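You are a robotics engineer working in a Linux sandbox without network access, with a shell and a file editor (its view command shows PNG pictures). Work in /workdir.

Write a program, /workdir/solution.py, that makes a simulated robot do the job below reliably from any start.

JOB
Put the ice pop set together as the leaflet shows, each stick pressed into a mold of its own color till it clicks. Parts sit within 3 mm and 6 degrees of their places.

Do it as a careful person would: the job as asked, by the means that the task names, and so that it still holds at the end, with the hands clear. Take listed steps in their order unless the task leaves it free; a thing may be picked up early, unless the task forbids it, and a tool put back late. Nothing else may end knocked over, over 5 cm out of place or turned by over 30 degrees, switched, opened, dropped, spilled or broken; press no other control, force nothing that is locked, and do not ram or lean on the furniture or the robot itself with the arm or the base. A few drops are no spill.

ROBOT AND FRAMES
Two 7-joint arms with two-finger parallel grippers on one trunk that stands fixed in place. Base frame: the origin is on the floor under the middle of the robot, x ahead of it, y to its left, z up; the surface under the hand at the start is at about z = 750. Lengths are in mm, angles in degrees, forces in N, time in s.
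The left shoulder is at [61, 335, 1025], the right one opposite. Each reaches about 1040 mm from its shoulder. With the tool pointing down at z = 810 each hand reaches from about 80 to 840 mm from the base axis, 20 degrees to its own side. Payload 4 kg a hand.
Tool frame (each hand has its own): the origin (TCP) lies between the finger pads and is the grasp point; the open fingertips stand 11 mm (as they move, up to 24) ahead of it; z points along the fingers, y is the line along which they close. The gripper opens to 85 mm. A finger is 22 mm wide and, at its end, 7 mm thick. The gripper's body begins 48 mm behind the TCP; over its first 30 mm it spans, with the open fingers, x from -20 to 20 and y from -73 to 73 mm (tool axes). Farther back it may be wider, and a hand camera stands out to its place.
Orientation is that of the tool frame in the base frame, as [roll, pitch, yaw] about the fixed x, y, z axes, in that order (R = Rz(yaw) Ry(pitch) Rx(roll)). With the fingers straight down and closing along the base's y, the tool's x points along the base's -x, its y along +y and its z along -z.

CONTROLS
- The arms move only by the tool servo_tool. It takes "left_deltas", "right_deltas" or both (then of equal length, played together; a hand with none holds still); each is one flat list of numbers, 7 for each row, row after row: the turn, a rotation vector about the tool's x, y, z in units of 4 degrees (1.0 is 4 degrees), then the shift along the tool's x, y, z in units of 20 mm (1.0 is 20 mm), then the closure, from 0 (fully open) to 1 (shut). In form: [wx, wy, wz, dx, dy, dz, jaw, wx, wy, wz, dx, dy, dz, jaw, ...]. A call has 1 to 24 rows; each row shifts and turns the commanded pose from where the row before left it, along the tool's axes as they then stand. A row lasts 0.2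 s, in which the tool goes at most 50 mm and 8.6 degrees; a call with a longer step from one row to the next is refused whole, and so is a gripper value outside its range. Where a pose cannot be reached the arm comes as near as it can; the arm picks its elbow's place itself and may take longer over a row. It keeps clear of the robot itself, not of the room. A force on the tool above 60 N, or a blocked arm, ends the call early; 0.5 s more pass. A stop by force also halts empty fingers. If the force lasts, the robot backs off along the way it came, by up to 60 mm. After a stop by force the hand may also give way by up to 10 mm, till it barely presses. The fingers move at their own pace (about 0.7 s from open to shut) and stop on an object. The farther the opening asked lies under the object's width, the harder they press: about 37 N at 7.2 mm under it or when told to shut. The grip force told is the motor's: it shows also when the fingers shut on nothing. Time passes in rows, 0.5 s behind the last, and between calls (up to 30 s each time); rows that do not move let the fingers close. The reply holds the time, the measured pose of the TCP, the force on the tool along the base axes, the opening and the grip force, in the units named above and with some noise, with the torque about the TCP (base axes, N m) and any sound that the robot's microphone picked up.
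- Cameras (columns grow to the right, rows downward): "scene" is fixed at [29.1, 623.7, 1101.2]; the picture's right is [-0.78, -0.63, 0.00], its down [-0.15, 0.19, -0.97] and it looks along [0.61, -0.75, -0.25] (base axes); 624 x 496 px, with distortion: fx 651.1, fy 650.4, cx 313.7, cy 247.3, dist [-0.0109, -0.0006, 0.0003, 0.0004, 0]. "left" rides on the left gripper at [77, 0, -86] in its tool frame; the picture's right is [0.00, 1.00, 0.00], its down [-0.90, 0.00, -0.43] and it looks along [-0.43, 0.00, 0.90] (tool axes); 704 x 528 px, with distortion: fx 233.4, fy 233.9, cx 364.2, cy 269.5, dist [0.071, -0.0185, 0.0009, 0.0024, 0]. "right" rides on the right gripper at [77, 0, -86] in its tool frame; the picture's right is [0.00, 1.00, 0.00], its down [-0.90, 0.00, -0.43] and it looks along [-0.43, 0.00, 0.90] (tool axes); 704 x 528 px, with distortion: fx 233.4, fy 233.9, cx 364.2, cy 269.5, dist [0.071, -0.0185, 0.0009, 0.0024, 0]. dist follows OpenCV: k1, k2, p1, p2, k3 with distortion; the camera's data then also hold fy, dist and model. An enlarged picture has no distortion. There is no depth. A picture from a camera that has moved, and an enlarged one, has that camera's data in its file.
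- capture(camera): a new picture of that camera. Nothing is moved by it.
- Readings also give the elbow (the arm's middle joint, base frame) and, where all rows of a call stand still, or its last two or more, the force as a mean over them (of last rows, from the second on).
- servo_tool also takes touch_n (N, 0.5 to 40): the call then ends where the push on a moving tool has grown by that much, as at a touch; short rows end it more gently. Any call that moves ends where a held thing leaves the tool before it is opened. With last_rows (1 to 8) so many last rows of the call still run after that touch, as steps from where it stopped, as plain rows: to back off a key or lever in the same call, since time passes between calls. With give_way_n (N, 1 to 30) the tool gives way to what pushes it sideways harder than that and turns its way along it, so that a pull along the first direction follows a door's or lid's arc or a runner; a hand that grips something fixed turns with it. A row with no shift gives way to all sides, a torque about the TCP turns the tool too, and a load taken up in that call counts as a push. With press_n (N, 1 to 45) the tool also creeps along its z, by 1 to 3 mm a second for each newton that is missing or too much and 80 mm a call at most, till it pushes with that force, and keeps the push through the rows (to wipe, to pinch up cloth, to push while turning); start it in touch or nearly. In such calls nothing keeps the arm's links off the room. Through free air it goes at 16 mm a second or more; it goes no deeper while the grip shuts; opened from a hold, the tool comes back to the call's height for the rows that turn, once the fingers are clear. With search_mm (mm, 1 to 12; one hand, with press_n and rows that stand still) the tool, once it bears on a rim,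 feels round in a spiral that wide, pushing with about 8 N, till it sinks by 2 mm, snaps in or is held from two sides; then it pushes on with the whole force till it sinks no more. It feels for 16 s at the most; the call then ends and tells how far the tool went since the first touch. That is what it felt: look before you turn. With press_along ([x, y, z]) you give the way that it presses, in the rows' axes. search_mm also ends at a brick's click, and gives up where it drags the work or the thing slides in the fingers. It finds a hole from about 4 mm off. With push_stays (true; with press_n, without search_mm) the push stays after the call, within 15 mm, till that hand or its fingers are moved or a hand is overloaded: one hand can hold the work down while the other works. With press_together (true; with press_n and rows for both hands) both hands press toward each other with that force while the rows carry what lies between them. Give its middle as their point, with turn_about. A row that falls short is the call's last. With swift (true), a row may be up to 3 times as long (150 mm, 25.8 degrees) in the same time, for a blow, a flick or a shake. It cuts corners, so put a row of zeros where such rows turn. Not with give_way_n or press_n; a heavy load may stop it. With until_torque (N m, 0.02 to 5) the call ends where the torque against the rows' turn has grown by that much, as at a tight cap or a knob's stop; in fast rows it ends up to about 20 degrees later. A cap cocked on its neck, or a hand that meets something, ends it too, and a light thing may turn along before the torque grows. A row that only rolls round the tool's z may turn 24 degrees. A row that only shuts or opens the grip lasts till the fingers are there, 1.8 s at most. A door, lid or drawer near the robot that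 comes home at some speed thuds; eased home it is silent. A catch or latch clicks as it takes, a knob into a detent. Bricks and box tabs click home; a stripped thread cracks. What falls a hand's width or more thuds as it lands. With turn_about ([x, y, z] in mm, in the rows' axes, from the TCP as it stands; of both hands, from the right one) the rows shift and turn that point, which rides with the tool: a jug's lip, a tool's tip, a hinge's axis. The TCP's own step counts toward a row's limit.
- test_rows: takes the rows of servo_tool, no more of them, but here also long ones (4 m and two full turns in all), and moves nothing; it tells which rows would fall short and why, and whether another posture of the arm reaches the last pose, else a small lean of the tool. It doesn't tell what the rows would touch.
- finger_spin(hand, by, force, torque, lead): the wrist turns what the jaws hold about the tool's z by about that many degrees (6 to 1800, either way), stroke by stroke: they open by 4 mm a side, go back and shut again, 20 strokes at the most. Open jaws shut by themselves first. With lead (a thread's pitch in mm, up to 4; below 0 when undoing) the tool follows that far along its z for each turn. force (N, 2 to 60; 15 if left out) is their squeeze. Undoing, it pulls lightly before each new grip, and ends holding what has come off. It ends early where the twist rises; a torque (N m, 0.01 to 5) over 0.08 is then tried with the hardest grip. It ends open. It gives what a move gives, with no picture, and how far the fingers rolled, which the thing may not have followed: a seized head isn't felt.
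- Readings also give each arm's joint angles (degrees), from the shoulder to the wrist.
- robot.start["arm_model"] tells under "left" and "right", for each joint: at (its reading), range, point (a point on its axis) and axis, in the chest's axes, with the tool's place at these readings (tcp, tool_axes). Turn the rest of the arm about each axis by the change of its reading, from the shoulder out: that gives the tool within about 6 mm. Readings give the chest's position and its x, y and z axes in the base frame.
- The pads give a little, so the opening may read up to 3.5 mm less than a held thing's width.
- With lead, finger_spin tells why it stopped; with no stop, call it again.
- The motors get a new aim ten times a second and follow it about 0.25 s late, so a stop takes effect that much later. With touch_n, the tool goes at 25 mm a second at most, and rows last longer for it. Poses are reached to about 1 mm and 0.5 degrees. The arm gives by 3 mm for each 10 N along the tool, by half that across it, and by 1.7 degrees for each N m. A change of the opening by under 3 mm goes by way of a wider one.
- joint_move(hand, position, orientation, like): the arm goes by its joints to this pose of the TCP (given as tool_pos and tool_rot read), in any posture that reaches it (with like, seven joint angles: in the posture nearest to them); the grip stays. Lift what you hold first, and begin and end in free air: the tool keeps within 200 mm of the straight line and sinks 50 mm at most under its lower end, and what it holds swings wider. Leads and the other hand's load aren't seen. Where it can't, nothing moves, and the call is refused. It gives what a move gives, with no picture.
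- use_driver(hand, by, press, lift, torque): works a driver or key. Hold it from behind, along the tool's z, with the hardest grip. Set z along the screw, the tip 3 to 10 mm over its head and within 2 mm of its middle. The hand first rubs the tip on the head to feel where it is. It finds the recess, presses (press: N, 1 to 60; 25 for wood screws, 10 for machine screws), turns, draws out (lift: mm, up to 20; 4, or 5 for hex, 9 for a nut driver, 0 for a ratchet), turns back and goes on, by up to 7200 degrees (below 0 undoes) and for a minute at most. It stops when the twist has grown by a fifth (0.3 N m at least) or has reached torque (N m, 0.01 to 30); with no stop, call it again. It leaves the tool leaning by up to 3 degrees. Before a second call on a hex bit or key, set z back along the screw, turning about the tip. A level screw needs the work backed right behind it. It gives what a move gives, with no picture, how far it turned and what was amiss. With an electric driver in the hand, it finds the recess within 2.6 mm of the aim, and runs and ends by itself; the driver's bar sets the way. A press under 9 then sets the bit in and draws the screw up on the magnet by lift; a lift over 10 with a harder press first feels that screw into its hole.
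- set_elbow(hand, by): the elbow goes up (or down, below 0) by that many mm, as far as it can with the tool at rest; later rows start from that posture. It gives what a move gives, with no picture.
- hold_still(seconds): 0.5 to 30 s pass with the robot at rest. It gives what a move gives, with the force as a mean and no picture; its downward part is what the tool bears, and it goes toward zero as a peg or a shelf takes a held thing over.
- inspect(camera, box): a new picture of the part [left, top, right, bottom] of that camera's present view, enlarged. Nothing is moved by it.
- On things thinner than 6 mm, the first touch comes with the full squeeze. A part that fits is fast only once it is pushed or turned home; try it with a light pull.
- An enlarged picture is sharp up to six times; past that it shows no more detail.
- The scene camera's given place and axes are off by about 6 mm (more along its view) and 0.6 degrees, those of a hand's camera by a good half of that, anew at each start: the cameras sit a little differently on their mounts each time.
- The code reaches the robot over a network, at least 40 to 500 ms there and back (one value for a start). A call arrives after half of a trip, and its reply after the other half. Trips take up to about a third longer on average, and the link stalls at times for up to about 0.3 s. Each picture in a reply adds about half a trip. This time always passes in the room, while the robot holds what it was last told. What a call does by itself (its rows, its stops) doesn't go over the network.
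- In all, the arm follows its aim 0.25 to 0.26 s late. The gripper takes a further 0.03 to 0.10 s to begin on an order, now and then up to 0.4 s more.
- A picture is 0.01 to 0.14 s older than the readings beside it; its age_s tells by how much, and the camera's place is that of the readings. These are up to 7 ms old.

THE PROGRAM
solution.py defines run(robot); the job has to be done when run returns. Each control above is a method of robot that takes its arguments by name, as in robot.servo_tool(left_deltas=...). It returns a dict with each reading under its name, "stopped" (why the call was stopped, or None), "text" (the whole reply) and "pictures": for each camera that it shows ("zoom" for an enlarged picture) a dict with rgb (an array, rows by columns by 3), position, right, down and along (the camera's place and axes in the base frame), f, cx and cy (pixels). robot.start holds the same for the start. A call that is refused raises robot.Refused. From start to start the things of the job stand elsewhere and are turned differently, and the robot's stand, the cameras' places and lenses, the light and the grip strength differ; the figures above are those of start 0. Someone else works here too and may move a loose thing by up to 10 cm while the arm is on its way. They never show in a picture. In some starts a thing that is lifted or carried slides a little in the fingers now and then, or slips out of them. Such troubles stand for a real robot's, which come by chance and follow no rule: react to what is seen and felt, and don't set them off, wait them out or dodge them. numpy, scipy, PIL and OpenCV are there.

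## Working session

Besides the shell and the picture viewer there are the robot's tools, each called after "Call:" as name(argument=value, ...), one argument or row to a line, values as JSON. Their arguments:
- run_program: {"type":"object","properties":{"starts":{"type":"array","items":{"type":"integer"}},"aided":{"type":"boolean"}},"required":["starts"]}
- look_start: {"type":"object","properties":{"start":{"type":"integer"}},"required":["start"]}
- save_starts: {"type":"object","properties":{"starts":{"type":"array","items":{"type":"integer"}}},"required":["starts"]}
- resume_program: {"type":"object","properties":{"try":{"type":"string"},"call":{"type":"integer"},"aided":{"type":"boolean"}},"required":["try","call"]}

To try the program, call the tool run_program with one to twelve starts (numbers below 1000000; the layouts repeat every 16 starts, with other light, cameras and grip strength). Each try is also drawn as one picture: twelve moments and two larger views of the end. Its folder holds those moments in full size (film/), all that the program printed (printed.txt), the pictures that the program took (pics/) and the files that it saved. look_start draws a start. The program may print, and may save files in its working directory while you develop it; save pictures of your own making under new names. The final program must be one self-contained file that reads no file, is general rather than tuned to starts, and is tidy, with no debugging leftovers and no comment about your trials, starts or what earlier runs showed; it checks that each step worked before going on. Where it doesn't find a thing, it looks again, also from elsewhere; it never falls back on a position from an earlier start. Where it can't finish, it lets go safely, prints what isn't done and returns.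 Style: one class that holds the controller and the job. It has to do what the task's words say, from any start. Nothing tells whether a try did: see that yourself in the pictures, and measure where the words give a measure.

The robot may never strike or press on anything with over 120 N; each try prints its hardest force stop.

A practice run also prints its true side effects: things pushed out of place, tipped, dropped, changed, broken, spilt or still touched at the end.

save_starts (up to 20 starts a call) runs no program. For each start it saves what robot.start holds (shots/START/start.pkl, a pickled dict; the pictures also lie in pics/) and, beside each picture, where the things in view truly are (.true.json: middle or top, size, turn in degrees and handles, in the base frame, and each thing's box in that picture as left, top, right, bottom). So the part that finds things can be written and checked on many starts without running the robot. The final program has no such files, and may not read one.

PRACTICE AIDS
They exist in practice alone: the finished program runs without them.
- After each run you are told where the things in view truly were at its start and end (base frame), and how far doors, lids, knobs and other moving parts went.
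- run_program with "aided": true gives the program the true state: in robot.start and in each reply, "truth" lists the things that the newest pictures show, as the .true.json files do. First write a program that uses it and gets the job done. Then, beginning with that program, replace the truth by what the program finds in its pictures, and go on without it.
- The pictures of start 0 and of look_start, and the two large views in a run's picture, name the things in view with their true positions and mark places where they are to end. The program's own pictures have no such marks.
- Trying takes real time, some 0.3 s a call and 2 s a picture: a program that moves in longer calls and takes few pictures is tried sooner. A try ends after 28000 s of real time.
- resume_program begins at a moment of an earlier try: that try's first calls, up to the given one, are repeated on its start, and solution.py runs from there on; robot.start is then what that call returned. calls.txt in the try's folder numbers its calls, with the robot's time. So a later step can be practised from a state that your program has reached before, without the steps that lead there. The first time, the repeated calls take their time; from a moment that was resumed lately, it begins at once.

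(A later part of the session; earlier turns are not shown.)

```bash
cd /workdir && cat src/b_vision.py
```

```text
# ------------------------------------------------------------------------------- seeing

HAND = 1e4
CELL, PLAN_CORNER, PLAN_CELLS = 3, (190, -660), (236, 434)
FREE, LEVEL, GRIPPED = (10, 10, 10, 5, 5, 5), (.1, .1, 5, 4, 4, .1), (1, 4, 1, 2, .5, 2)
SEATED, NUDGED = (1, 1, 2, 2, 2, 2), (.1, .1, .7, .7, .7, .1)
COLOURED, UNSEEN = 130, 3.5
LOG=lambda *a:None


def part(kind, colour, frame):
    return Record(kind=kind, colour=colour, pose=frame, seated=False)


def bodies(parts):
    return [apply(thing.pose, body) for thing in parts for body in SOLIDS[thing.kind]]


def aimed(eye, target, heading):
    """The tool pose that puts the camera at the eye, with the target clear of the fingers."""
    z = unit(np.subtract(target, eye))
    y = unit(np.cross(z, turn('z', heading)[:, 0]))
    rotation = np.array([np.cross(y, z), y, z]).T @ turn('y', 14)
    return pose(eye - rotation @ MOUNT[:3, 3], rotation)


def colour_maps(rgb):
    """How clearly each pixel has each of the set's colours, in bytes; for white, its brightness."""
    image = cv2.GaussianBlur(rgb.astype('f4'), (0, 0), .7)
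    some = image[::6, ::6].reshape(-1, 3) + 1
    grey = some[np.argsort(np.ptp(some, axis=1) / some.max(1) + (some.max(1) < 50))[:len(some) // 2]]
    image /= np.median(grey / grey.mean(1, keepdims=True), axis=0)
    hue, saturation, value = cv2.split(cv2.cvtColor(image, cv2.COLOR_RGB2HSV))
    saturation *= value / (value + 15)
    maps = {name: 255 * np.minimum(saturation / full, 1)
            * np.clip((28 - abs((hue - middle + 180) % 360 - 180)) / 10, 0, 1)
            for name, (middle, full) in HUES.items()}
    maps['white'] = np.minimum(image.min(2), 255)
    return {name: layer.astype('u1') for name, layer in maps.items()}


def lens(view):
    return np.array([[view.f, 0, view.centre[0]], [0, view.f, view.centre[1]], [0, 0, 1]])


def project(view, points):
    local = (points - view.pose[:3, 3]) @ view.pose[:3, :3]
    depth = np.maximum(local[..., 2:], 1)
    return view.centre + view.f * local[..., :2] / depth, depth[..., 0]


def sample(image, pixels, outside):
    flat = pixels.astype('f4').reshape(-1, pixels.shape[-2], 2)
    return cv2.remap(image.astype('f4', copy=False), flat, None, cv2.INTER_LINEAR,
                     borderValue=outside).reshape(pixels.shape[:-1])


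def cover(view, solids):
    """For each pixel, the top of the highest solid that it may show; the hand tops them all."""
    hand = [half for body in FINGER for half in np.split(opened(body, view.opening), 2, axis=1)]
    hand = [apply(view.tool, body) for body in hand + [PALM]]
    layers = sorted(((body[..., 2].max(), body) for body in solids), key=lambda layer: layer[0])
    image = np.zeros(view.maps['white'].shape, 'f4')
    for top, body in layers + [(HAND, body) for body in hand]:
        pixels, depth = project(view, body.reshape(-1, 3))
        if depth.max() > 1:
            hull = cv2.convexHull(np.clip(pixels, -2e4, 2e4).astype('i4'))
            cv2.fillConvexPoly(image, hull, float(top))
            cv2.polylines(image, [hull], True, float(top), 3 + int(2 * view.f / depth.mean()))
    return image


def outline(view, thing):
    """Points on a part's outline in a view, and the ways out of the part there in the picture."""
    if thing.kind in RIMS:
        loops = [apply(thing.pose, rim[::-1]) for rim in RIMS[thing.kind]]
    else:
        loops = [body.reshape(-1, 3) for body in bodies([thing])]
        loops = [loop[cv2.convexHull(project(view, loop)[0].astype('f4'), returnPoints=False)[:, 0]]
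                 for loop in loops]
    corners = [project(view, loop)[0] for loop in loops]
    outward = [unit(np.roll(loop, -1, 0) - loop)[:, ::-1] * (1, -1) for loop in corners]
    points, ways = [], []
    for index, loop in enumerate(loops):
        spots, edge = along_loop(loop, 4 if thing.kind in RIMS else 2.5)
        pixels, depth = project(view, spots)
        shown = np.ones(len(spots), bool)
        for other in range(0 if thing.kind in RIMS else len(loops)):
            if other != index:
                beyond = pixels @ outward[other].T - (outward[other] * corners[other]).sum(1)
                shown &= beyond.max(1) > .6 * view.f / depth
        points.append(spots[shown])
        ways.append(outward[index][edge[shown]])
    return np.vstack(points), np.vstack(ways)


def edges(view, thing, covered, reach):
    """Seeks the picture's edge across each visible point of a part's outline.

    Gives the points, the way in space that moves each across its edge, and how far that edge
    is in mm (nan where none lies within reach).
    """
    points, ways = outline(view, thing)
    pixels, depth = project(view, points)
    shown = sample(covered, pixels, HAND) < points[:, 2] + 3
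    points, ways, pixels, depth = points[shown], ways[shown], pixels[shown], depth[shown]
    if not len(points):
        return points, points, depth
    span = np.clip(reach * view.f / np.median(depth), 2.5, 80)
    steps = np.arange(-span - 1, span + 1.01, .5)
    line = sample(view.maps[thing.colour], pixels[:, None] + steps[:, None] * ways[:, None], np.nan)
    drop, steps = np.nan_to_num(line[:, :-4] - line[:, 4:]), steps[2:-2]
    crests = drop[:, 1:-1] * (drop[:, 1:-1] >= np.maximum(drop[:, :-2], drop[:, 2:]))
    peak = 1 + (crests * np.exp(-.5 * (steps[1:-1] / span) ** 2)).argmax(1)
    before, top, after = (drop[np.arange(len(peak)), peak + k] for k in (-1, 0, 1))
    offset = steps[peak] + (before - after) / np.minimum(before - 2 * top + after, -1e-3) / 4
    found = (top > (9 if thing.colour == 'white' else 32)) & (top >= np.maximum(before, after))
    across = np.c_[ways, -(ways * (pixels - view.centre)).sum(1) / view.f] @ view.pose[:3, :3].T
    return points, across, np.where(found, offset * depth / view.f, np.nan)


def leverage(frame, points, across):
    """How a small motion in a frame's axes moves points across their edges."""
    across = across @ frame[:3, :3]
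    return np.c_[np.radians(np.cross(apply(inv(frame), points), across)), across]


def robust_step(rows, offsets, scale, spread, drift):
    """The motion that best closes the offsets, with outliers weighed down and a pull to the start."""
    rows, offsets = rows[np.isfinite(offsets)], offsets[np.isfinite(offsets)]
    step, pull = np.zeros(len(spread)), 1 / np.square(spread)
    for _ in range(4):
        weighed = rows.T / (1 + ((offsets - rows @ step) / scale) ** 2) / (3 * scale) ** 2
        step = np.linalg.solve(weighed @ rows + np.diag(pull), weighed @ offsets - pull * drift)
    return step


def refine(thing, sights, spread, axes=np.eye(3), reaches=(7, 5, 4, 3, 2, 1.5, 1, 1)):
    """Fits a part's pose to its outline in some views, each given with its cover.

    The spread is how far each turn and shift, in the given axes, may be off. Gives the share
    of the outline that fits; one that can hardly be seen counts as fitting by half.
    """
    drift = np.zeros(6)
    for reach in reaches:
        points, across, offsets = map(np.concatenate, zip(*(
            edges(view, thing, covered, reach) for view, covered in sights)))
        frame = pose(thing.pose[:3, 3], axes)
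        step = robust_step(leverage(frame, points, across), offsets, reach / 3, spread, drift)
        thing.pose = frame @ motion(step) @ inv(frame) @ thing.pose
        drift += step
    return ((abs(offsets) < 1.5).sum() + 4) / (len(offsets) + 8)


def calibrate(views, things, mounts):
    """Fits the cameras' mounts together with the poses of some level parts."""
    spread = np.r_[np.tile((1, 1, 1, 5, 5, 8), len(mounts)),
                   np.tile((.02, .02, 5, 10, 10, 1), len(things))]
    drift = np.zeros(len(spread))
    for reach in (12, 10, 8, 6, 4, 3, 2, 1.5, 1, 1):
        rows, offsets = [], []
        for view in views:
            covered, mount = cover(view, []), list(mounts).index(view.hand)
            for index, thing in enumerate(things, len(mounts)):
                points, across, offset = edges(view, thing, covered, reach)
                row = np.zeros((len(points), len(spread)))
                row[:, 6 * mount:6 * mount + 6] = -leverage(view.pose, points, across)
                row[:, 6 * index:6 * index + 6] = leverage(thing.pose, points, across)
                rows.append(row)
                offsets.append(offset)
        step = robust_step(np.vstack(rows), np.concatenate(offsets), reach / 4, spread, drift)
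        drift += step
        moves = iter(motion(step.reshape(-1, 6)))
        for hand in mounts:
            mounts[hand] = mounts[hand] @ next(moves)
        for thing in things:
            thing.pose = thing.pose @ next(moves)
        for view in views:
            view.pose = view.tool @ mounts[view.hand]
    return np.mean(abs(np.concatenate(offsets)) < 1)


def plan_view(view, image, height, outside=0):
    """A picture laid out on the plan's grid, as if all that it shows lay at one height."""
    grid = np.transpose([(0, CELL, 0, 0), (CELL, 0, 0, 0), (*PLAN_CORNER, height, 1)])
    warp = lens(view) @ inv(view.pose)[:3] @ grid
    return cv2.warpPerspective(image, warp, PLAN_CELLS[::-1], borderValue=outside,
                               flags=cv2.INTER_LINEAR | cv2.WARP_INVERSE_MAP)


def find_white(kind, views, height, solids):
    """Where the foot or the plate best fits the views, lying level with its middle at a height."""
    top, total, count = height + RIMS[kind][0][0, 2], 0, .1
    for view in views:
        shown = plan_view(view, cover(view, solids), top, HAND) < 1
        brightness = np.log(view.maps['white'] + np.float32(10))
        total += shown * plan_view(view, brightness - np.median(brightness), top)
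        count += shown
    plan = (total / count).astype('f4')
    plan = np.clip(plan - cv2.GaussianBlur(plan, (0, 0), 6), -.15, .15) * (count > 1)
    matches = []
    for yaw in range(-180, 0, 3):
        shape = np.zeros((111, 111), 'f4')
        for index, rim in enumerate(RIMS[kind]):
            corners = (rim @ turn('z', yaw).T)[:, 1::-1] / CELL + 55
            cv2.fillPoly(shape, [(16 * corners).astype('i4')], float(index == 0), shift=4)
        shape -= cv2.GaussianBlur(shape, (0, 0), 6)
        scores = cv2.filter2D(plan, -1, shape / abs(shape).sum() / .15)
        matches.append((scores.max(), scores.argmax(), yaw))
    _, cell, yaw = max(matches)
    place = PLAN_CORNER + CELL * np.array(np.unravel_index(cell, PLAN_CELLS))
    return part(kind, 'white', pose((*place, height), turn('z', yaw)))


def seeds(views, solids, known, bounds):
    """For each colour, the places within bounds where most views show it, apart from known parts."""
    levels = np.arange(bounds[0][2], bounds[1][2], 2 * CELL)
    ayes = np.zeros((len(levels), *PLAN_CELLS, len(HUES)), 'u1')
    noes = np.zeros_like(ayes)
    for view in views:
        covered = cover(view, solids + bodies(known))
        colours = np.dstack([(view.maps[name] > COLOURED) & (cover(view, bodies(
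            thing for thing in known if thing.colour == name)) == 0) for name in HUES]).astype('u1')
        covered[np.max([view.maps[name] for name in HUES], 0) > COLOURED] = HAND
        for index, height in enumerate(levels):
            ayes[index] += plan_view(view, colours, height)
            noes[index] += (plan_view(view, covered, height, HAND) < height + 3)[..., None]
    places = {}
    for index, colour in enumerate(HUES):
        votes = ayes[..., index].astype('f4')
        votes /= votes + 4 * noes[..., index] + .7 * (ayes.max(-1) > 0) + .8 * (ayes.sum(-1, 'u1') - votes) + 1
        votes = (ndimage.gaussian_filter(votes, (1, 2, 2), mode='constant')
                 - ndimage.uniform_filter(votes, (1, 27, 27)))
        peaks = np.argwhere((votes == ndimage.maximum_filter(votes, (5, 7, 7))) & (votes > .12))
        peaks = peaks[np.argsort(-votes[tuple(peaks.T)])]
        points = np.c_[PLAN_CORNER + CELL * peaks[:, 1:], levels[peaks[:, 0]]]
        places[colour] = points[((points >= bounds[0]) & (points <= bounds[1])).all(1)]
    return places


@lru_cache(None)
def silhouettes(kind):
    """Points on a part's outline as seen from each polar angle and bearing, ten degrees apart."""
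    table = np.ones((19, 10, 4, 36), 'f4')
    for polar, bearing in product(range(19), range(10)):
        camera = pose(rotation=turn('ZY', (10 * bearing, 10 * polar + 180))) @ pose((0, 0, -350))
        points = outline(Record(pose=camera, f=1, centre=0), part(kind, None, pose()))[0]
        table[polar, bearing, :3] = points[np.linspace(0, len(points) - 1, 36).astype(int)].T
    return table


@lru_cache(None)
def attitudes():
    return turn('ZXZ', [(yaw, tilt, roll) for tilt in range(0, 181, 15) for roll in range(0, 180, 30)
                        for yaw in np.arange(0, 360, 15 / max(np.sin(np.radians(tilt)), .01))])


def misfit_map(view, covered, colour, seed):
    """For each pixel, how badly the outline of a part of that colour near the seed would lie there."""
    mask = (view.maps[colour] > COLOURED).astype('u1')
    size = project(view, seed)[1] / view.f
    inward, outward = (size * cv2.distanceTransform(m, cv2.DIST_L2, 3) for m in (mask, 1 - mask))
    screened = (covered > seed[2]) | (np.max([view.maps[name] for name in HUES], 0) > COLOURED)
    cost = np.minimum(inward, 6) + np.where(screened, UNSEEN * (1 - mask), np.minimum(outward, 10))
    return np.where(covered < HAND, cost, UNSEEN).astype('f4')


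def misfit(kind, frames, maps):
    """How badly a part's outline fits the views' misfit maps, for each of many poses."""
    total = 0
    for view, cost in maps:
        eye = unit(((view.pose[:3, 3] - frames[:, None, :3, 3]) @ frames[:, :3, :3])[:, 0])
        angles = np.degrees([np.arccos(eye[:, 2]), np.arctan2(abs(eye[:, 1]), abs(eye[:, 0]))])
        camera = (lens(view) @ inv(view.pose)[:3] @ frames).astype('f4')
        camera[..., :2] *= np.where(eye[:, None, :2] < 0, -1, 1)
        x, y, z = (camera @ silhouettes(kind)[tuple(np.rint(angles / 10).astype(int))]).swapaxes(0, 1)
        total += cv2.remap(cost, x / z, y / z, cv2.INTER_NEAREST, borderValue=UNSEEN).mean(1)
    return total / len(maps)


def likeliest_pose(kind, maps, seed):
    """The least misfit of a part round a seed point, and the pose that has it."""
    random = np.random.default_rng(0)
    trials = pose(seed, attitudes())[:, None] @ pose([(0, 0, z) for z in range(-30, 31, 10)])
    for size, keep in zip(np.geomspace(1, .15, 12), (60, 45, 30, 24, 20, 16, 12, 10, 8, 6, 4, 2)):
        costs = misfit(kind, trials.reshape(-1, 4, 4), maps).reshape(trials.shape[:2])
        order = np.argsort(costs.min(1))[:keep]
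        frames = trials[order, costs.argmin(1)[order]]
        steps = random.normal(size=(40, 6)) * (7, 7, 16, 4, 4, 4) * size
        trials = frames[:, None] @ motion(np.vstack([np.zeros(6), steps]))
    return costs.min(), frames[0]


def showing(sights, point):
    """Those of the views with their covers that have a point in the picture."""
    near = sorted(sights, key=lambda sight: norm(sight[0].pose[:3, 3] - point))
    return [(view, covered) for view, covered in near
            if sample(covered, project(view, point[None])[0], HAND)[0] < HAND][:6]


def find_coloured(views, solids, known, missing, bounds, least_fit):
    """Finds missing parts, given as (kind, colour), among known solids and parts."""
    sights = [(view, cover(view, solids + bodies(known))) for view in views]
    found, missing = [], list(missing)
    for colour, places in seeds(views, solids, known, bounds).items():
        for seed in places[:10]:
            kinds = sorted({kind for kind, hue in missing if hue == colour})
            near = showing(sights, seed)
            if not kinds or len(near) < 2 or any(
                    norm(apply(thing.pose, surface(thing.kind, 8)) - seed, axis=1).min() < 14
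                    for thing in found if thing.colour == colour):
                continue
            maps = [(view, misfit_map(view, covered, colour, seed)) for view, covered in near]
            guesses = [(*likeliest_pose(kind, maps, seed), kind) for kind in kinds]
            _, frame, kind = min(guesses, key=lambda guess: guess[0])
            thing = part(kind, colour, frame)
            thing.fit = refine(thing, near, FREE)
            LOG(colour, seed, len(near), [(g[2][0], round(float(g[0]), 2)) for g in guesses], round(thing.fit, 2))
            if thing.fit > least_fit and all(norm(thing.pose[:3, 3] - other.pose[:3, 3]) > 14 for other in known + found):
                found.append(thing)
                missing.remove((thing.kind, colour))
    return found


def read_panel(view, page):
    """The colours of the six molds in the leaflet's view from above, or None if it is unclear."""
    grid = np.stack(np.meshgrid(np.arange(0., 240), np.arange(0., 150), 0), -1)[:, :, 0]
    pixels = project(view, apply(page, grid))[0]
    colours = [name for name in HUES if name != 'blue']
    maps = np.array([cv2.blur(sample(view.maps[name], pixels, 0), (13, 7)) for name in colours])
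    spots, gaps = (np.array([np.roll(maps, (-round(y * down), -round(x * .535)), (1, 2))
                             for x, y in HOLES]) for down in (.5, 0))
    match = spots.max(1).min(0) - gaps.max((0, 1))
    row, column = np.unravel_index(match.argmax(), match.shape)
    layout = [colours[index] for index in spots[:, :, row, column].argmax(1)]
    LOG('leaflet', row, column, match.max(), layout)
    return layout if match.max() > 70 and sorted(layout) == sorted(2 * colours) else None
```

```bash
cd /workdir && cat src/c_job.py; cat src/z_dev.py; cat build.sh
```

```text
# ------------------------------------------------------------------------------ the job

STEPS = ('leg', 'plate', 'mold', 'stick')
# How far above its seat each part is clear of what takes it, and the push that seats it.
ENTRY = {'leg': 20, 'plate': 14, 'mold': 70, 'stick': 50}
PUSH = {'leg': 10, 'plate': 10, 'mold': 6, 'stick': 14}
HALF_TURNS = pose(rotation=turn('z', (0, 180)))
HEADINGS = range(0, 360, 45)


class Trouble(Exception):
    """A step did not go as planned."""


class Assembler:
    """Finds the parts with the hand cameras and fits them, one hand working at a time."""

    def __init__(self, robot):
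        self.robot, self.reading = robot, robot.start
        chest = pose(self.reading['chest position'], np.transpose(self.reading['chest axes']))
        self.arms = {hand: read_arm(robot.start['arm_model'][hand], chest) for hand in SIDES}
        self.mounts = dict.fromkeys(SIDES, MOUNT)
        self.closure = dict.fromkeys(SIDES, 0)
        self.random = np.random.default_rng(0)
        self.parked, self.held, self.setbacks = set(), None, 0
        self.board, self.table, self.fixtures, self.parts, self.places = None, 870, [], [], []
        self.ground = skin([box((780, 1100), (-500, 500), (1030, 1040))], 10)

    # ---- readings

    def tool(self, hand):
        return pose(self.reading[f'{hand}_tool_pos'], turn('xyz', self.reading[f'{hand}_tool_rot']))

    def joints(self, hand):
        return np.array(self.reading[f'{hand}_joint angles'])

    def opening(self, hand):
        return np.float64(self.reading[f'{hand}_gripper_width'])

    def holds(self, hand):
        return self.held is not None and self.held.hand == hand

    # ---- free room

    def room(self, things, middle=None):
        """The terrain with these things in it: all of it roughly, or finely round a middle."""
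        points = np.vstack([self.ground] + [apply(thing.pose, surface(thing.kind, 1.6))
                                            for thing in things])
        if middle is None:
            return terrain(points, (500, 0), 900, 4, [8], self.table)
        return terrain(points, middle, 130, 1, CROWDING, self.table)

    def others(self, thing):
        return [other for other in self.parts if other is not thing]

    def outer_points(self, hand):
        """Points on a hand and on what it holds, in the tool's frame."""
        points = [HAND_POINTS, thinned(opened(FINGER_POINTS, self.opening(hand)), 8)]
        if self.holds(hand):
            points.append(apply(inv(self.held.grasp), surface(self.held.thing.kind, 8)))
        return np.vstack(points)

    def aloft(self, hand, tool):
        """A tool pose, raised until the hand and its load are above all the parts."""
        tops = [body[..., 2].max() for body in bodies(self.parts) + self.fixtures]
        lowest = apply(tool, self.outer_points(hand))[:, 2].min()
        return raised(tool, max(max(tops, default=self.table) + 22 - lowest, 0))

    # ---- motion

    def servo(self, hand, rows, **options):
        for first in range(0, len(rows), 24):
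            deltas = [float(value) for row in rows[first:first + 24]
                      for value in (*row[:3] / 4, *row[3:] / 20, self.closure[hand])]
            self.reading = self.robot.servo_tool(**{f'{hand}_deltas': deltas}, **options)
            if self.reading['stopped']:
                break
        self.check_hold(hand)

    def check_hold(self, hand):
        if self.holds(hand) and self.opening(hand) < self.held.width / 2:
            raise Trouble(f'the {self.held.thing.colour} {self.held.thing.kind} slipped out')

    def slide(self, hand, goal, step, **options):
        """Goes straight to a pose, so many mm a row, and tells how far above it the tool ends."""
        way = difference(self.tool(hand), goal)
        count = int(max(norm(way[3:]) / step, norm(way[:3]) / 5)) + 1
        poses = motion(np.linspace(0 * way, way, count + 1))
        self.servo(hand, [difference(*pair) for pair in zip(poses, poses[1:])], **options)
        return self.tool(hand)[2, 3] - goal[2, 3]

    def grip(self, hand, opening):
        closure = float(np.clip(1 - opening / 85, 0, 1))
        if closure != self.closure[hand]:
            self.closure[hand] = closure
            self.servo(hand, [np.zeros(6)])

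    def rise(self, hand):
        """Draws a hand straight up, gently at first, until it is above all the parts."""
        goal = self.aloft(hand, self.tool(hand))
        if goal[2, 3] > self.tool(hand)[2, 3] + 30:
            self.slide(hand, raised(self.tool(hand), 22), 6)
        if goal[2, 3] > self.tool(hand)[2, 3] + 3 and self.slide(hand, goal, 22) < -15:
            raise Trouble(f'the {hand} hand could not rise')

    def hop(self, hand, goal, angles=None):
        """One move by the joints, by default in the posture that the arm is in."""
        try:
            self.reading = self.robot.joint_move(
                hand=hand, position=goal[:3, 3].tolist(),
                orientation=Rotation.from_matrix(goal[:3, :3]).as_euler('xyz', degrees=True).tolist(),
                like=(self.joints(hand) if angles is None else angles).tolist())
        except self.robot.Refused as refusal:
            raise Trouble(f'the {hand} arm cannot go there: {refusal}') from None
        self.check_hold(hand)
        if self.reading['stopped']:
            raise Trouble(f"the {hand} arm was stopped: {self.reading['stopped']}")

    def swing(self, hand, end, goal=None):
        """Turns the joints evenly to some angles, in pieces over which the tool keeps fairly straight."""
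        start = self.joints(hand)
        tools = forward(self.arms[hand], np.linspace(start, end, 21))[0]
        track = tools[:, :3, 3]
        if (norm(track - np.linspace(track[0], track[-1], 21), axis=1).max() < 150
                and track[:, 2].min() > track[[0, -1], 2].min() - 35):
            before = self.reading
            try:
                return self.hop(hand, tools[-1] if goal is None else goal, end)
            except Trouble:
                if self.reading is not before or abs(end - start).max() < 25:
                    raise
        self.swing(hand, (start + end) / 2)
        self.swing(hand, end, goal)

    def links(self, hand, angles):
        """The tool's poses and points along the arm, from the shoulder out, for rows of joint angles."""
        tools, joints = forward(self.arms[hand], angles)
        chain = [joints[:, 1], joints[:, 3], joints[:, 5], tools[:, :3, 3]]
        return tools, np.hstack([np.linspace(*pair, 5, axis=1) for pair in zip(chain, chain[1:])])

    def ways(self, hand, start, end):
        """Lists of postures by which the arm passes all things and the other arm, direct ones first."""
        land, points = self.room(self.others(self.held and self.held.thing)), self.outer_points(hand)
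        other = next(name for name in SIDES if name != hand)
        barred = np.vstack([self.links(other, self.joints(other)[None])[1][0],
                            self.robot.start['pictures']['scene']['position']])

        def clearances(first, last):
            tools, arm = self.links(hand, np.linspace(first, last, int(abs(last - first).max() / 2) + 2))
            return np.array([headroom(land, apply(tools, points))[8] - 12,
                             headroom(land, arm[:, 4:10])[8] - 90,
                             norm(arm[:, :, None] - barred, axis=-1).min((1, 2)) - 190,
                             arm[:, 10:, 0].min(1) - 165, 660 - abs(tools[:, 1, 3]),
                             (tools[:, 0, 3] - 270) if self.holds(hand) else tools[:, 0, 3]])

        least = np.minimum(np.minimum(clearances(start, start), clearances(end, end)) - 3, 0)[:, :1]
        limits = self.arms[hand].limits + [[12], [-12]]
        for spread in np.linspace(0, 45, 120):
            via = np.clip((start + end) / 2 + spread * self.random.normal(size=7), *limits)
            way = [via, end] if spread else [end]
            if all((clearances(*pair) > least).all() for pair in zip([start] + way, way)):
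                yield way

    def travel(self, hand, goals, then=None):
        """Takes a hand to the handiest of some poses, in a posture that also suits the pose after it."""
        self.parked.discard(hand)
        start, goals = self.joints(hand), np.reshape(goals, (-1, 4, 4))
        angles, strain = postures(self.arms[hand], goals)
        if then is not None:
            strain = np.maximum(strain, np.minimum(postures(self.arms[hand], then[None])[1], 50))
        cost = strain + abs(angles - start).max(-1) / 50
        for index in zip(*np.unravel_index(np.argsort(cost, axis=None)[:4], cost.shape)):
            for way in self.ways(hand, start, angles[index]) if np.isfinite(cost[index]) else ():
                LOG('travel', hand, len(way), angles[index].round(), round(cost[index], 1))
                for via in way[:-1]:
                    self.swing(hand, via)
                return self.swing(hand, way[-1], goals[index[0]])
        raise Trouble(f'the {hand} arm has no free way')

    def park(self, hand):
        if hand not in self.parked:
            eye = np.array((340, 540 * SIDES[hand], 1180))
            self.travel(hand, [aimed(eye, eye + (30, 0, -300), heading) for heading in HEADINGS])
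            self.parked.add(hand)

    def take_turn(self, hand):
        self.park(next(name for name in SIDES if name != hand))

    # ---- looking

    def look(self, hand, target, radius):
        """An enlarged picture of what lies within a radius of the target."""
        camera, tool = self.robot.start['pictures'][hand], self.tool(hand)
        view = Record(hand=hand, tool=tool, opening=self.opening(hand), pose=tool @ self.mounts[hand],
                      f=camera['f'], centre=np.array((camera['cx'], camera['cy'])))
        size = np.array(camera['rgb'].shape[1::-1])
        middle, depth = project(view, np.array(target))
        half = size / 2 * np.clip(2 * radius * view.f / depth / size[1], 1 / 6, 1)
        middle = np.clip(middle, half, size - half)
        frame = np.r_[middle - half, middle + half].astype(int)
        reply = self.robot.inspect(camera=hand, box=frame.tolist())
        picture = reply['pictures']['zoom']
        view.f, view.centre = picture['f'], np.array((picture['cx'], picture['cy']))
        view.maps = colour_maps(picture['rgb'])
        KEEP(self, view, picture, reply)
        return view

    def look_from(self, hand, eye, target, radius, headings=HEADINGS):
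        self.take_turn(hand)
        self.grip(hand, 85)
        self.travel(hand, [aimed(np.array(eye), target, heading) for heading in headings])
        return self.look(hand, target, radius)

    def fit(self, thing, views, spread, axes=np.eye(3)):
        """Fits a part to some views, allowing for all that may hide it there."""
        solids = self.fixtures + bodies(self.others(thing))
        return refine(thing, [(view, cover(view, solids)) for view in views], spread, axes)

    def find_board(self):
        """Finds the foot and the plate, and on them measures how the cameras sit on the hands."""
        for shift in (0, 60, -60):
            views = [self.look_from(hand, (x + shift, 130 * side, 1150), (560 + x / 8, 50 * side, 770), 330)
                     for hand, side in SIDES.items() for x in (580, 380)[::side]]
            plate = find_white('plate', views, 776, [])
            foot = find_white('foot', views, 775, bodies([plate]))
            mounts = dict(self.mounts)
            if calibrate(views, [foot, plate], mounts) > .6:
                break
        else:
            raise Trouble('the foot and the plate are not to be seen')
        self.mounts, self.parts = mounts, [foot, plate]
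        self.lay_out(foot)
        middle = apply(foot.pose, np.array([(0, 70, 0)]))[0]
        for hand, side in list(SIDES.items())[::-1]:
            for offset, heading in (((-150, 0, 210), 90), ((-40, 0, 270), 180), ((-30, 150, 250), 270)):
                views.append(self.look_from(hand, middle + np.multiply(offset, (1, side, 1)), middle, 150,
                                            [heading * side]))
        agreement = calibrate(views, [foot, plate], self.mounts)
        LOG('calibrated', agreement, foot.pose[:3, 3], plate.pose[:3, 3], [m[:3, 3] for m in self.mounts.values()])
        if agreement < .5:
            raise Trouble('the cameras could not be measured')
        self.lay_out(foot)

    def lay_out(self, foot):
        """Sets the board, its fixtures and the leaflet round the foot."""
        foot.seated = True
        self.board, self.table = foot.pose, foot.pose[2, 3] - 25
        self.fixtures = [apply(self.board, body) for body in FIXTURES]
        self.ground = apply(self.board, np.vstack([skin([BOARD[1:], PAGE], 2), skin(FIXTURES, 1.6)]))

    def read_leaflet(self):
        """Lists the places to be filled, with the colours that the leaflet gives them."""
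        page = self.board @ LEAFLET
        panel = apply(page, np.array([(124, 72, 0)]))[0]
        for hand, offset in (('left', (-300, 120, 230)), ('right', (-280, 0, 220)), ('right', (-200, -80, 280))):
            layout = read_panel(self.look_from(hand, panel + offset, panel, 110), page)
            if layout:
                break
        else:
            raise Trouble('the leaflet could not be read')

        def place(kind, colour, base, position, yaw=0, rank=0):
            self.places.append(Record(kind=kind, colour=colour, base=base, thing=None, rank=rank,
                                      offset=pose(position, turn('z', yaw))))
            return self.places[-1]

        foot = Record(thing=self.parts[0])
        for at in SOCKETS:
            place('leg', 'blue', foot, (*at, 35), 90)
        plate = place('plate', 'white', foot, (0, 0, 77))
        for at, colour in zip(HOLES, layout):
            mold = place('mold', colour, plate, (*at, -35))
            place('stick', colour, mold, (0, 0, 41), rank=at[1] < 0)
        self.places.sort(key=lambda place: (STEPS.index(place.kind), place.rank))

    def seat(self, place):
        """The pose that a part is to have in a place."""
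        base = place.base
        return (base.thing.pose if base.thing else self.seat(base)) @ place.offset

    def sits(self, thing, place):
        """Whether a part is well within the leaflet's tolerance of a place."""
        errors = [difference(self.seat(place), frame) for frame in thing.pose @ HALF_TURNS]
        return any(norm(error[:3]) < 5 and norm(error[3:]) < 2.7 for error in errors)

    def settle(self, thing, place):
        """Counts a part as fitted, with its frame turned the way that its place's is."""
        thing.pose = min(thing.pose @ HALF_TURNS, key=lambda frame: norm(difference(self.seat(place), frame)))
        thing.seated, place.thing = True, thing

    def missing(self):
        wanted = [(place.kind, place.colour) for place in self.places]
        for thing in self.parts[1:]:
            wanted.remove((thing.kind, thing.colour))
< truncated lines 297-413 >
...2, *[norm(points[:, :2 + (thing.kind != 'mold')], axis=1).max() + 20] * 2))], 8)
        spots = spots[headroom(land, spots[:, None] + disc)[8] > 0]
        tilts = {'stick': (104, -104), 'leg': (90, -90)}.get(thing.kind, (0,))
        plans = []
        for attempt, spot in enumerate(self.random.permutation(np.tile(spots, (4, 1)))[:24]):
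            rests = turn('x', tilts).reshape(-1, 3, 3) if attempt < 16 else thing.pose[None, :3, :3]
            rests = (turn('z', self.random.uniform(0, 360) + np.array((0, 120, 240)))[:, None] @ rests).reshape(-1, 3, 3)
            lowest = (points @ rests.swapaxes(1, 2))[..., 2].min(1)
            plan = self.placing(picks[:60], pose(spot - np.outer(lowest, (0, 0, 1)), rests), extra=5 * (attempt >= 16))
            if plan and place:
                laid = part(thing.kind, thing.colour, plan.target)
                sequel = self.plan_fitting(self.picks(laid, others), place)
                plan.cost += sequel.cost if sequel else 30
            plans += [plan] if plan else []
            if len(plans) > 3 and min(plan.cost for plan in plans) < picks[0].cost + 12:
                break
        return cheapest(plans)

    def next_plan(self):
        """What to do next, or None if nothing is left that can be done."""
        free = [place for place in self.places if not place.thing]
        due = [place for place in free if (place.kind, place.rank) == (free[0].kind, free[0].rank)]
        loose = [thing for thing in self.parts if not thing.seated]
        if due and due[0].kind == 'leg':
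            for thing in loose:
                rack = [part(place.kind, place.colour, self.seat(place)) for place in self.places
                        if STEPS.index(place.kind) < STEPS.index(thing.kind)]
                if (thing.kind in STEPS[2:] and (abs(difference(self.board, thing.pose)[3:5]) < (220, 130)).all()
                        and not any(pick.cost < 12 for pick in self.picks(thing, self.parts[:1] + rack))):
                    plan = self.plan_staging(self.picks(thing, self.others(thing)))
                    if plan:
                        return plan
        wanted = [(thing, [place for place in due if (place.kind, place.colour) == (thing.kind, thing.colour)])
                  for thing in loose]
        wanted = [(thing, self.picks(thing, self.others(thing)), places) for thing, places in wanted if places]
        plan = cheapest(self.plan_fitting(picks, place) for _, picks, places in wanted for place in places)
        if plan and plan.cost < 12:
            return plan
        wanted.sort(key=lambda entry: entry[1][0].cost if entry[1] else np.inf)
        for thing, picks, places in wanted:
            detour = self.plan_staging(picks, places[0])
            if detour and detour.cost < 20:
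                return detour if not plan or detour.cost < plan.cost + 3 else plan
        for thing in loose:
            if any(0 < norm(thing.pose[:3, 3] - other.pose[:3, 3]) < 120 for other, _, _ in wanted):
                detour = self.plan_staging(self.picks(thing, self.others(thing)))
                if detour and detour.cost < 20 and not self.staged(thing):
                    return detour
        return plan or cheapest(self.plan_staging(picks, places[0]) for _, picks, places in wanted)

    def staged(self, thing):
        return difference(self.board, thing.pose)[4] < -160

    # ---- handling

    def fetch(self, plan):
        """Takes hold of a part, after a last look at it, and lifts it."""
        hand, thing = plan.hand, plan.thing
        self.take_turn(hand)
        self.grip(hand, plan.opening)
        self.travel(hand, self.aloft(hand, thing.pose @ plan.grasp), then=thing.pose @ plan.grasp)
        before = thing.pose
        fit = self.fit(thing, [self.look(hand, before[:3, 3], 130 if thing.kind == 'plate' else 85)], LEVEL)
        LOG('before grasp', round(fit, 2), difference(before, thing.pose), ERR(thing))
        if fit < .55 or norm(difference(before, thing.pose)) > 7:
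            raise Trouble(f'the {thing.colour} {thing.kind} is no longer where it was')
        goal = thing.pose @ plan.grasp
        room = headroom(self.room(self.parts), apply(goal, self.outer_points(hand)))[8]
        self.hop(hand, raised(goal, max(10 - room, 15)))
        short = self.slide(hand, goal, 5, touch_n=6)
        LOG('down', round(short, 1), difference(goal, self.tool(hand)))
        if short > 3:
            raise Trouble(f'the {hand} hand met something on its way down')
        plan.grasp = plan.grasp @ pose(np.array((1, 0, 1)) * difference(goal, self.tool(hand))[3:])
        self.grip(hand, 0)
        LOG('width', self.opening(hand), plan.width)
        if not -4 < self.opening(hand) - plan.width < 3:
            self.grip(hand, plan.opening)
            raise Trouble(f'the {hand} hand missed the {thing.colour} {thing.kind}')
        self.held = plan
        self.rise(hand)

    def regard(self, plan):
        """Measures how the part now lies in the hand, and where the part that takes it is."""
        hand, thing, base = plan.hand, plan.thing, plan.place and plan.place.base.thing
        tool = self.tool(hand)
        thing.pose = tool @ inv(plan.grasp)
        if thing.kind == 'plate' or not base:
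            view = self.look(hand, thing.pose[:3, 3], 140 if thing.kind == 'plate' else 70)
        else:
            view = self.look(hand, (thing.pose[:3, 3] + self.seat(plan.place)[:3, 3]) / 2, 90)
        sights = [(view, cover(view, []))]
        fit = refine(thing, sights, GRIPPED, tool[:3, :3])
        if fit < .75 and thing.kind != 'plate':
            slides = np.array(list(product([0], range(-30, 31, 5), [0], range(-15, 16, 3), [0], range(-15, 16, 3))))
            frames = tool @ motion(slides) @ inv(plan.grasp)
            costs = misfit(thing.kind, frames, [(view, misfit_map(*sights[0], thing.colour, thing.pose[:3, 3]))])
            slid = part(thing.kind, thing.colour, frames[(costs + norm(slides, axis=1) / 80).argmin()])
            better = refine(slid, sights, GRIPPED, tool[:3, :3])
            if better > fit + .05:
                fit, thing.pose = better, slid.pose
        LOG('in hand', round(fit, 2), difference(inv(thing.pose) @ tool, plan.grasp), ERR(thing))
        if fit < .4:
            raise Trouble(f'the {thing.colour} {thing.kind} does not lie in the hand as it should')
        plan.grasp = inv(thing.pose) @ tool
        if base and thing.kind != 'plate':
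            before = base.pose
            fit = self.fit(base, [view], NUDGED)
            LOG('base', round(fit, 2), difference(before, base.pose), ERR(base))
            if fit < .35:
                base.pose = before
            plan.target = base.pose @ inv(before) @ plan.target

    def press_home(self, plan):
        """Lowers the held part into its place; tells whether it got there, and a stick with a click."""
        hand, kind, goal = plan.hand, plan.thing.kind, plan.target @ plan.grasp
        drop = plan.target[2, 3] - self.seat(plan.place)[2, 3]
        if kind in ('mold', 'stick'):
            if self.slide(hand, raised(goal, 14), 5, touch_n=5) > 3:
                LOG('early touch', difference(goal, self.tool(hand)), self.reading[f'{hand}_wrist_force'])
                return False
        beyond = 8 if kind == 'stick' else 0 if drop > 1 else 3
        left = self.slide(hand, raised(goal, -beyond), 2.5, touch_n=PUSH[kind]) - beyond
        clicked = self.clicked()
        LOG('press', round(left, 1), (self.tool(hand) - goal)[:3, 3], self.reading[f'{hand}_wrist_force'], clicked)
        if not clicked and (left > 2 or kind == 'stick'):
            self.servo(hand, [np.zeros(6)] * 3, press_n=PUSH[kind] + 6, search_mm=3,
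                       press_along=(-self.tool(hand)[2, :3]).tolist())
            left, clicked = self.tool(hand)[2, 3] - goal[2, 3], self.clicked()
            LOG('search', round(left, 1), (self.tool(hand) - goal)[:3, 3], self.reading[f'{hand}_wrist_force'], clicked)
        return clicked if kind == 'stick' else left < 2.5

    def clicked(self):
        return any(sound in self.reading['text'].partition('heard:')[2] for sound in ('snap', 'click'))

    def deliver(self, plan):
        """Carries the held part to its place or its spot on the table and lets go of it there."""
        hand, thing, place = plan.hand, plan.thing, plan.place
        self.travel(hand, self.aloft(hand, plan.target @ plan.grasp), then=plan.target @ plan.grasp)
        drop = plan.target[2, 3] - self.seat(place)[2, 3] if place else 0
        entry = ENTRY[thing.kind] - drop + 5 if place else 15
        for attempt in range(4):
            self.hop(hand, raised(plan.target @ plan.grasp, entry + 12))
            self.regard(plan)
            if not place:
                self.slide(hand, raised(plan.target @ plan.grasp, -1), 4, touch_n=3)
                break
            self.hop(hand, raised(plan.target @ plan.grasp, entry))
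            if self.press_home(plan):
                break
            self.slide(hand, raised(plan.target @ plan.grasp, entry + 5), 6)
        else:
            raise Trouble(f'the {thing.colour} {thing.kind} does not go in')
        self.release(plan)
        thing.pose = raised(plan.target, -drop)
        self.rise(hand)
        if place:
            fit = self.fit(thing, [self.look(hand, thing.pose[:3, 3], 130 if thing.kind == 'plate' else 70)], NUDGED)
            LOG('placed', round(fit, 2), difference(self.seat(place), thing.pose), ERR(thing))
            self.settle(thing, place)
            if fit < .35 or not self.sits(thing, place):
                raise Trouble(f'the {thing.colour} {thing.kind} may not sit in its place')

    def release(self, plan):
        self.held = None
        self.grip(plan.hand, plan.width + 8)

    def recover(self):
        """Lays down what is still held and draws the hands up."""
        plan = self.held
        if plan and self.opening(plan.hand) > plan.width / 2:
            try:
                self.rise(plan.hand)
                plan.thing.pose = self.tool(plan.hand) @ inv(plan.grasp)
                pick = Record(**{name: value for name, value in vars(plan).items() if name not in ('target', 'place')})
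                self.held = self.plan_staging([pick]) or plan
                if self.held is not plan:
                    self.deliver(self.held)
            except Trouble as trouble:
                print(trouble)
        if self.held:
            plan, hand = self.held, self.held.hand
            if self.opening(hand) > plan.width / 2:
                self.slide(hand, raised(self.tool(hand), self.table - self.tool(hand)[2, 3]), 4, touch_n=3)
            self.parts = self.others(plan.thing)
            self.release(plan)
        for hand in SIDES:
            self.rise(hand)

    # ---- the whole job

    def build(self):
        """Fits part after part, with a new survey after any trouble and once more at the end."""
        surveyed = False
        for _ in range(80):
            try:
                if not surveyed:
                    self.recover()
                    self.survey()
                plan = self.next_plan()
                if plan is None and not surveyed or self.setbacks > 8:
                    return
                surveyed = plan is not None
                if plan:
                    LOG('PLAN', plan.thing.colour, plan.thing.kind, plan.thing.pose[:3, 3], plan.hand, plan.width, plan.opening, round(plan.cost, 1), plan.grasp[:3, 2], plan.target[:3, 3], bool(plan.place), self.reading['time'])
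                    self.fetch(plan)
                    self.deliver(plan)
                    self.setbacks *= not plan.place
            except Trouble as trouble:
                print(f'{trouble}; looking again')
                surveyed = False
                self.setbacks += 1

    def run(self):
        try:
            self.find_board()
            self.read_leaflet()
            self.build()
            self.recover()
            for hand in SIDES:
                self.park(hand)
        except Trouble as trouble:
            print(f'Stopped: {trouble}.')
        undone = [f'{place.colour} {place.kind}' for place in self.places if not place.thing]
        if undone or not self.places:
            print('Not done:', ', '.join(undone) or 'the whole set')
        else:
            print('The set is put together.')


def cheapest(plans):
    return min(filter(None, plans), key=lambda plan: plan.cost, default=None)


def run(robot):
    Assembler(robot).run()


# ---- development hooks
import pickle as _pickle, time as _time
np.set_printoptions(suppress=True, linewidth=200, precision=1)
_S = Record(shots=[], truth=[], log=None, me=None, t0=_time.time())
def LOG(*a):
    if _S.log is None: _S.log = open('log.txt', 'w')
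    t = _S.me.reading['time'] if _S.me else 0
    print(f'{t:.0f} #{len(_S.shots)}', *[round(float(x), 2) if isinstance(x, (float, np.floating)) else x for x in a], file=_S.log, flush=True)
def KEEP(self, view, picture, reply):
    _S.me = self
    new = reply.get('truth') or []
    _S.truth = new + (_S.truth if len(_S.truth) < 200 else _S.truth[:200])
    with open('shots.bin', 'ab') as f:
        _pickle.dump(dict(png=cv2.imencode('.png', picture['rgb'])[1], f=view.f, cx=view.centre[0], cy=view.centre[1], hand=view.hand, tool=view.tool, opening=view.opening, truth=new,
            mount=self.mounts[view.hand], time=self.reading['time'], board=self.board, parts=[(t.kind, t.colour, t.pose.copy(), t.seated) for t in self.parts],
            joints={h: self.joints(h) for h in SIDES}), f)
    _S.shots.append(0)
def ERR(thing):
    for t in _S.truth:
        if thing.kind in t['name'] and (thing.colour in t['name'] or thing.kind == 'foot') and norm(thing.pose[:3, 3] - t['centre']) < 15:
            return f"err {thing.pose[:3, 3] - t['centre']} tilt {np.degrees(np.arccos(np.clip(thing.pose[2, 2], -1, 1))):.0f}/{t['tilt']}"
    return f'at {thing.pose[:3, 3]}'
_print = print
def print(*a, **k):
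    if 'file' not in k: LOG('PRINT', *a)
    _print(*a, **k)
class _Proxy:
    def __init__(s, r): s._r = r; s.start = r.start; s.Refused = r.Refused
    def __getattr__(s, n):
        f = getattr(s._r, n)
        def g(**k):
            try: r = f(**k)
            except s.Refused as e: LOG('REFUSED', n, e); raise
            extra = [l[:230] for l in r['text'].split('\n') if l and not l.startswith(('time', 'left_', 'right_', 'chest', 'right joints', 'left joints')) and 'changed by as much as was asked' not in l]
            if extra and n != 'inspect': LOG('  >', n, extra)
            return r
        return g
def run(robot):
    a = Assembler(_Proxy(robot)); _S.me = a
    a.run()
    import resource
    LOG('END wall', round(_time.time() - _S.t0), 'cpu', round(_time.process_time()), 'MB', resource.getrusage(resource.RUSAGE_SELF).ru_maxrss // 1024)
cd /workdir; cat src/a_geometry.py src/b_vision.py src/c_job.py src/z_dev.py > solution.py; python3 -m py_compile solution.py && echo built
```

```bash
cd /workdir && sed -n 290,420p src/c_job.py
```

```text
        thing.pose = min(thing.pose @ HALF_TURNS, key=lambda frame: norm(difference(self.seat(place), frame)))
        thing.seated, place.thing = True, thing

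    def missing(self):
        wanted = [(place.kind, place.colour) for place in self.places]
        for thing in self.parts[1:]:
            wanted.remove((thing.kind, thing.colour))
        return wanted

    def survey(self):
        """Looks over the whole table: checks the known parts and seeks the others."""
        middle = self.board[:3, 3]
        for attempt in range(3):
            views = []
            for hand in sorted(SIDES, key=lambda name: name in self.parked):
                for x, y in ((350, 80), (620, 70), (610, 270), (340, 270), (340, 450), (580, 460)):
                    eye = np.array((x, y * SIDES[hand] + middle[1] / 3, self.table + 335))
                    target = (middle[0] + (x - 480) * .45, eye[1] * .9, self.table + 20)
                    eye += self.random.uniform(-1, 1, 3) * (35, 35, 10) * (attempt + self.setbacks > 0)
                    views.append(self.look_from(hand, eye, target, 270))
            self.update(views)
            if not self.missing():
                break
        LOG('survey', self.missing())

    def update(self, views):
        """Brings the list of parts into agreement with some views."""
        for thing in list(self.parts):
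            sights = showing([(view, cover(view, [])) for view in views], thing.pose[:3, 3])
            fit = self.fit(thing, [view for view, _ in sights], FREE if not thing.seated else SEATED) if sights else 0
            LOG('check', thing.colour, thing.kind, thing.seated, round(fit, 2), ERR(thing))
            if fit < (.35 if thing.seated else .7) and thing.kind != 'foot':
                self.parts = self.others(thing)
        for place in self.places:
            if place.thing and not (any(place.thing is thing for thing in self.parts) and self.sits(place.thing, place)):
                place.thing.seated, place.thing = False, None
        for height in (26, 14, 45, 102) if ('plate', 'white') in self.missing() else ():
            plate = find_white('plate', views, self.table + height, [])
            if self.fit(plate, views, FREE) > .6:
                self.parts.append(plate)
                break
        x, y, _ = self.board[:3, 3]
        bounds = [(200, y - 640, self.table + 4), (x + 245, y + 640, self.table + 160)]
        for least_fit in (.8, .7, .6):
            if self.missing():
                for thing in find_coloured(views, self.fixtures, self.parts, self.missing(), bounds, least_fit):
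                    self.parts.append(thing)
                    LOG('found', thing.colour, thing.kind, round(thing.fit, 2), ERR(thing))
        for place, thing in product(self.places, self.parts):
            if (not place.thing and place.base.thing and place.kind != 'stick'
                    and (thing.kind, thing.colour) == (place.kind, place.colour) and self.sits(thing, place)):
                self.settle(thing, place)

    # ---- planning

    def strain(self, hand, tools, lift=110):
        """The least strain with which an arm reaches each pose and the one a lift above it."""
        low, high = (postures(self.arms[hand], raised(tools, height))[1] for height in (0, lift))
        return np.maximum(low, high).min(1)

    def picks(self, thing, others, hands=tuple(SIDES)):
        """The ways to take a part from among other things, cheapest first."""
        middle = thing.pose[:3, 3]
        grasp, width, cost, fitting = grasps(thing.kind)
        tools = thing.pose @ grasp
        keep = np.flatnonzero(tools[:, 2, 2] < -.45)
        keep = keep[headroom(self.room(others + [thing]), apply(tools[keep], HAND_POINTS))[8] > 3]
        near = self.room(others, middle)
        keep = keep[np.isfinite(crowding(near, tools[keep], width[keep]))]
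        points = apply(thing.pose, surface(thing.kind, 1.6))
        own = terrain(points, middle, 130, 1, [1], 0)
        buried = ((near.maps[1] > own.maps[1] + 4) & cv2.erode(own.maps[1], np.ones((5, 5))).astype(bool)).sum()
        openings = width[keep] + np.array([[14], [7]])
        tight = np.array([crowding(near, tools[keep], opening) + crowding(own, tools[keep], opening) + price
                          for opening, price in zip(openings, (0, .6))])
        costs = cost[keep] + tight.min(0) + 2 * (1 + tools[keep, 2, 2]) + 20 * (buried > 25)
        costs += self.random.random(len(keep)) * min(self.setbacks, 4)
        openings = np.choose(tight.argmin(0), openings)[np.isfinite(costs)]
        keep, costs = keep[np.isfinite(costs)], costs[np.isfinite(costs)]
        plans = [Record(thing=thing, hand=hand, grasp=grasp[index], width=width[index], opening=opening,
                        fitting=fitting[index], cost=total + .4 * (hand in self.parked))
                 for hand in hands
                 for index, opening, total in zip(keep, openings, costs + self.strain(hand, tools[keep]))
                 if np.isfinite(total)]
        return sorted(plans, key=lambda plan: plan.cost)

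    def placing(self, picks, targets, place=None, extra=0):
        """The cheapest of some picks that can also set the part at one of some poses, or None."""
        if not picks:
            return None
        others = self.others(picks[0].thing)
        land, near = self.room(others), self.room(others, targets[0, :3, 3])
        hands, openings, costs = map(np.array, zip(*((pick.hand, pick.width + 8, pick.cost) for pick in picks)))
        tools = targets[:, None] @ np.array([pick.grasp for pick in picks])
        costs = costs + np.reshape(extra, (-1, 1)) + np.where(tools[..., 2, 2] < .05, 0, np.inf)
        for row, total in zip(tools, costs):
            for hand in SIDES:
                mine = np.flatnonzero((hands == hand) & np.isfinite(total))
                total[mine] += np.where(headroom(land, apply(row[mine], HAND_POINTS))[8] > 3, 0, np.inf)
                mine = mine[np.isfinite(total[mine])]
                total[mine] += crowding(near, row[mine], openings[mine]) / 2
                mine = mine[np.isfinite(total[mine])]
                total[mine] += self.strain(hand, row[mine])
        target, pick = np.unravel_index(costs.argmin(), costs.shape)
        if np.isinf(costs[target, pick]):
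            return None
        return Record(**{**vars(picks[pick]), 'cost': costs[target, pick]}, target=targets[target], place=place)

    def plan_fitting(self, picks, place):
        """A plan to put a part straight into its place; a mold may be let go a little above it."""
        drops = np.array((0, 8, 16, 23) if place.kind == 'mold' else (0,))
        targets = raised(self.seat(place), drops)[:, None] @ HALF_TURNS
        return self.placing([pick for pick in picks if pick.fitting][:150], targets.reshape(-1, 4, 4),
                            place, np.repeat(drops / 10, 2))

    def plan_staging(self, picks, place=None):
        """A plan to lay a part on the free table before the board, handy for its place if one is given."""
        if not picks:
            return None
        thing = picks[0].thing
        others, points = self.others(thing), surface(thing.kind, 3)
        land = self.room(others)
        spots = apply(self.board, np.array(list(product(range(-350, 351, 50), (-165, -225), [-25]))))
        disc = skin([solid((2, *[norm(points[:, :2 + (thing.kind != 'mold')], axis=1).max() + 20] * 2))], 8)
        spots = spots[headroom(land, spots[:, None] + disc)[8] > 0]
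        tilts = {'stick': (104, -104), 'leg': (90, -90)}.get(thing.kind, (0,))
        plans = []
        for attempt, spot in enumerate(self.random.permutation(np.tile(spots, (4, 1)))[:24]):
            rests = turn('x', tilts).reshape(-1, 3, 3) if attempt < 16 else thing.pose[None, :3, :3]
            rests = (turn('z', self.random.uniform(0, 360) + np.array((0, 120, 240)))[:, None] @ rests).reshape(-1, 3, 3)
            lowest = (points @ rests.swapaxes(1, 2))[..., 2].min(1)
```

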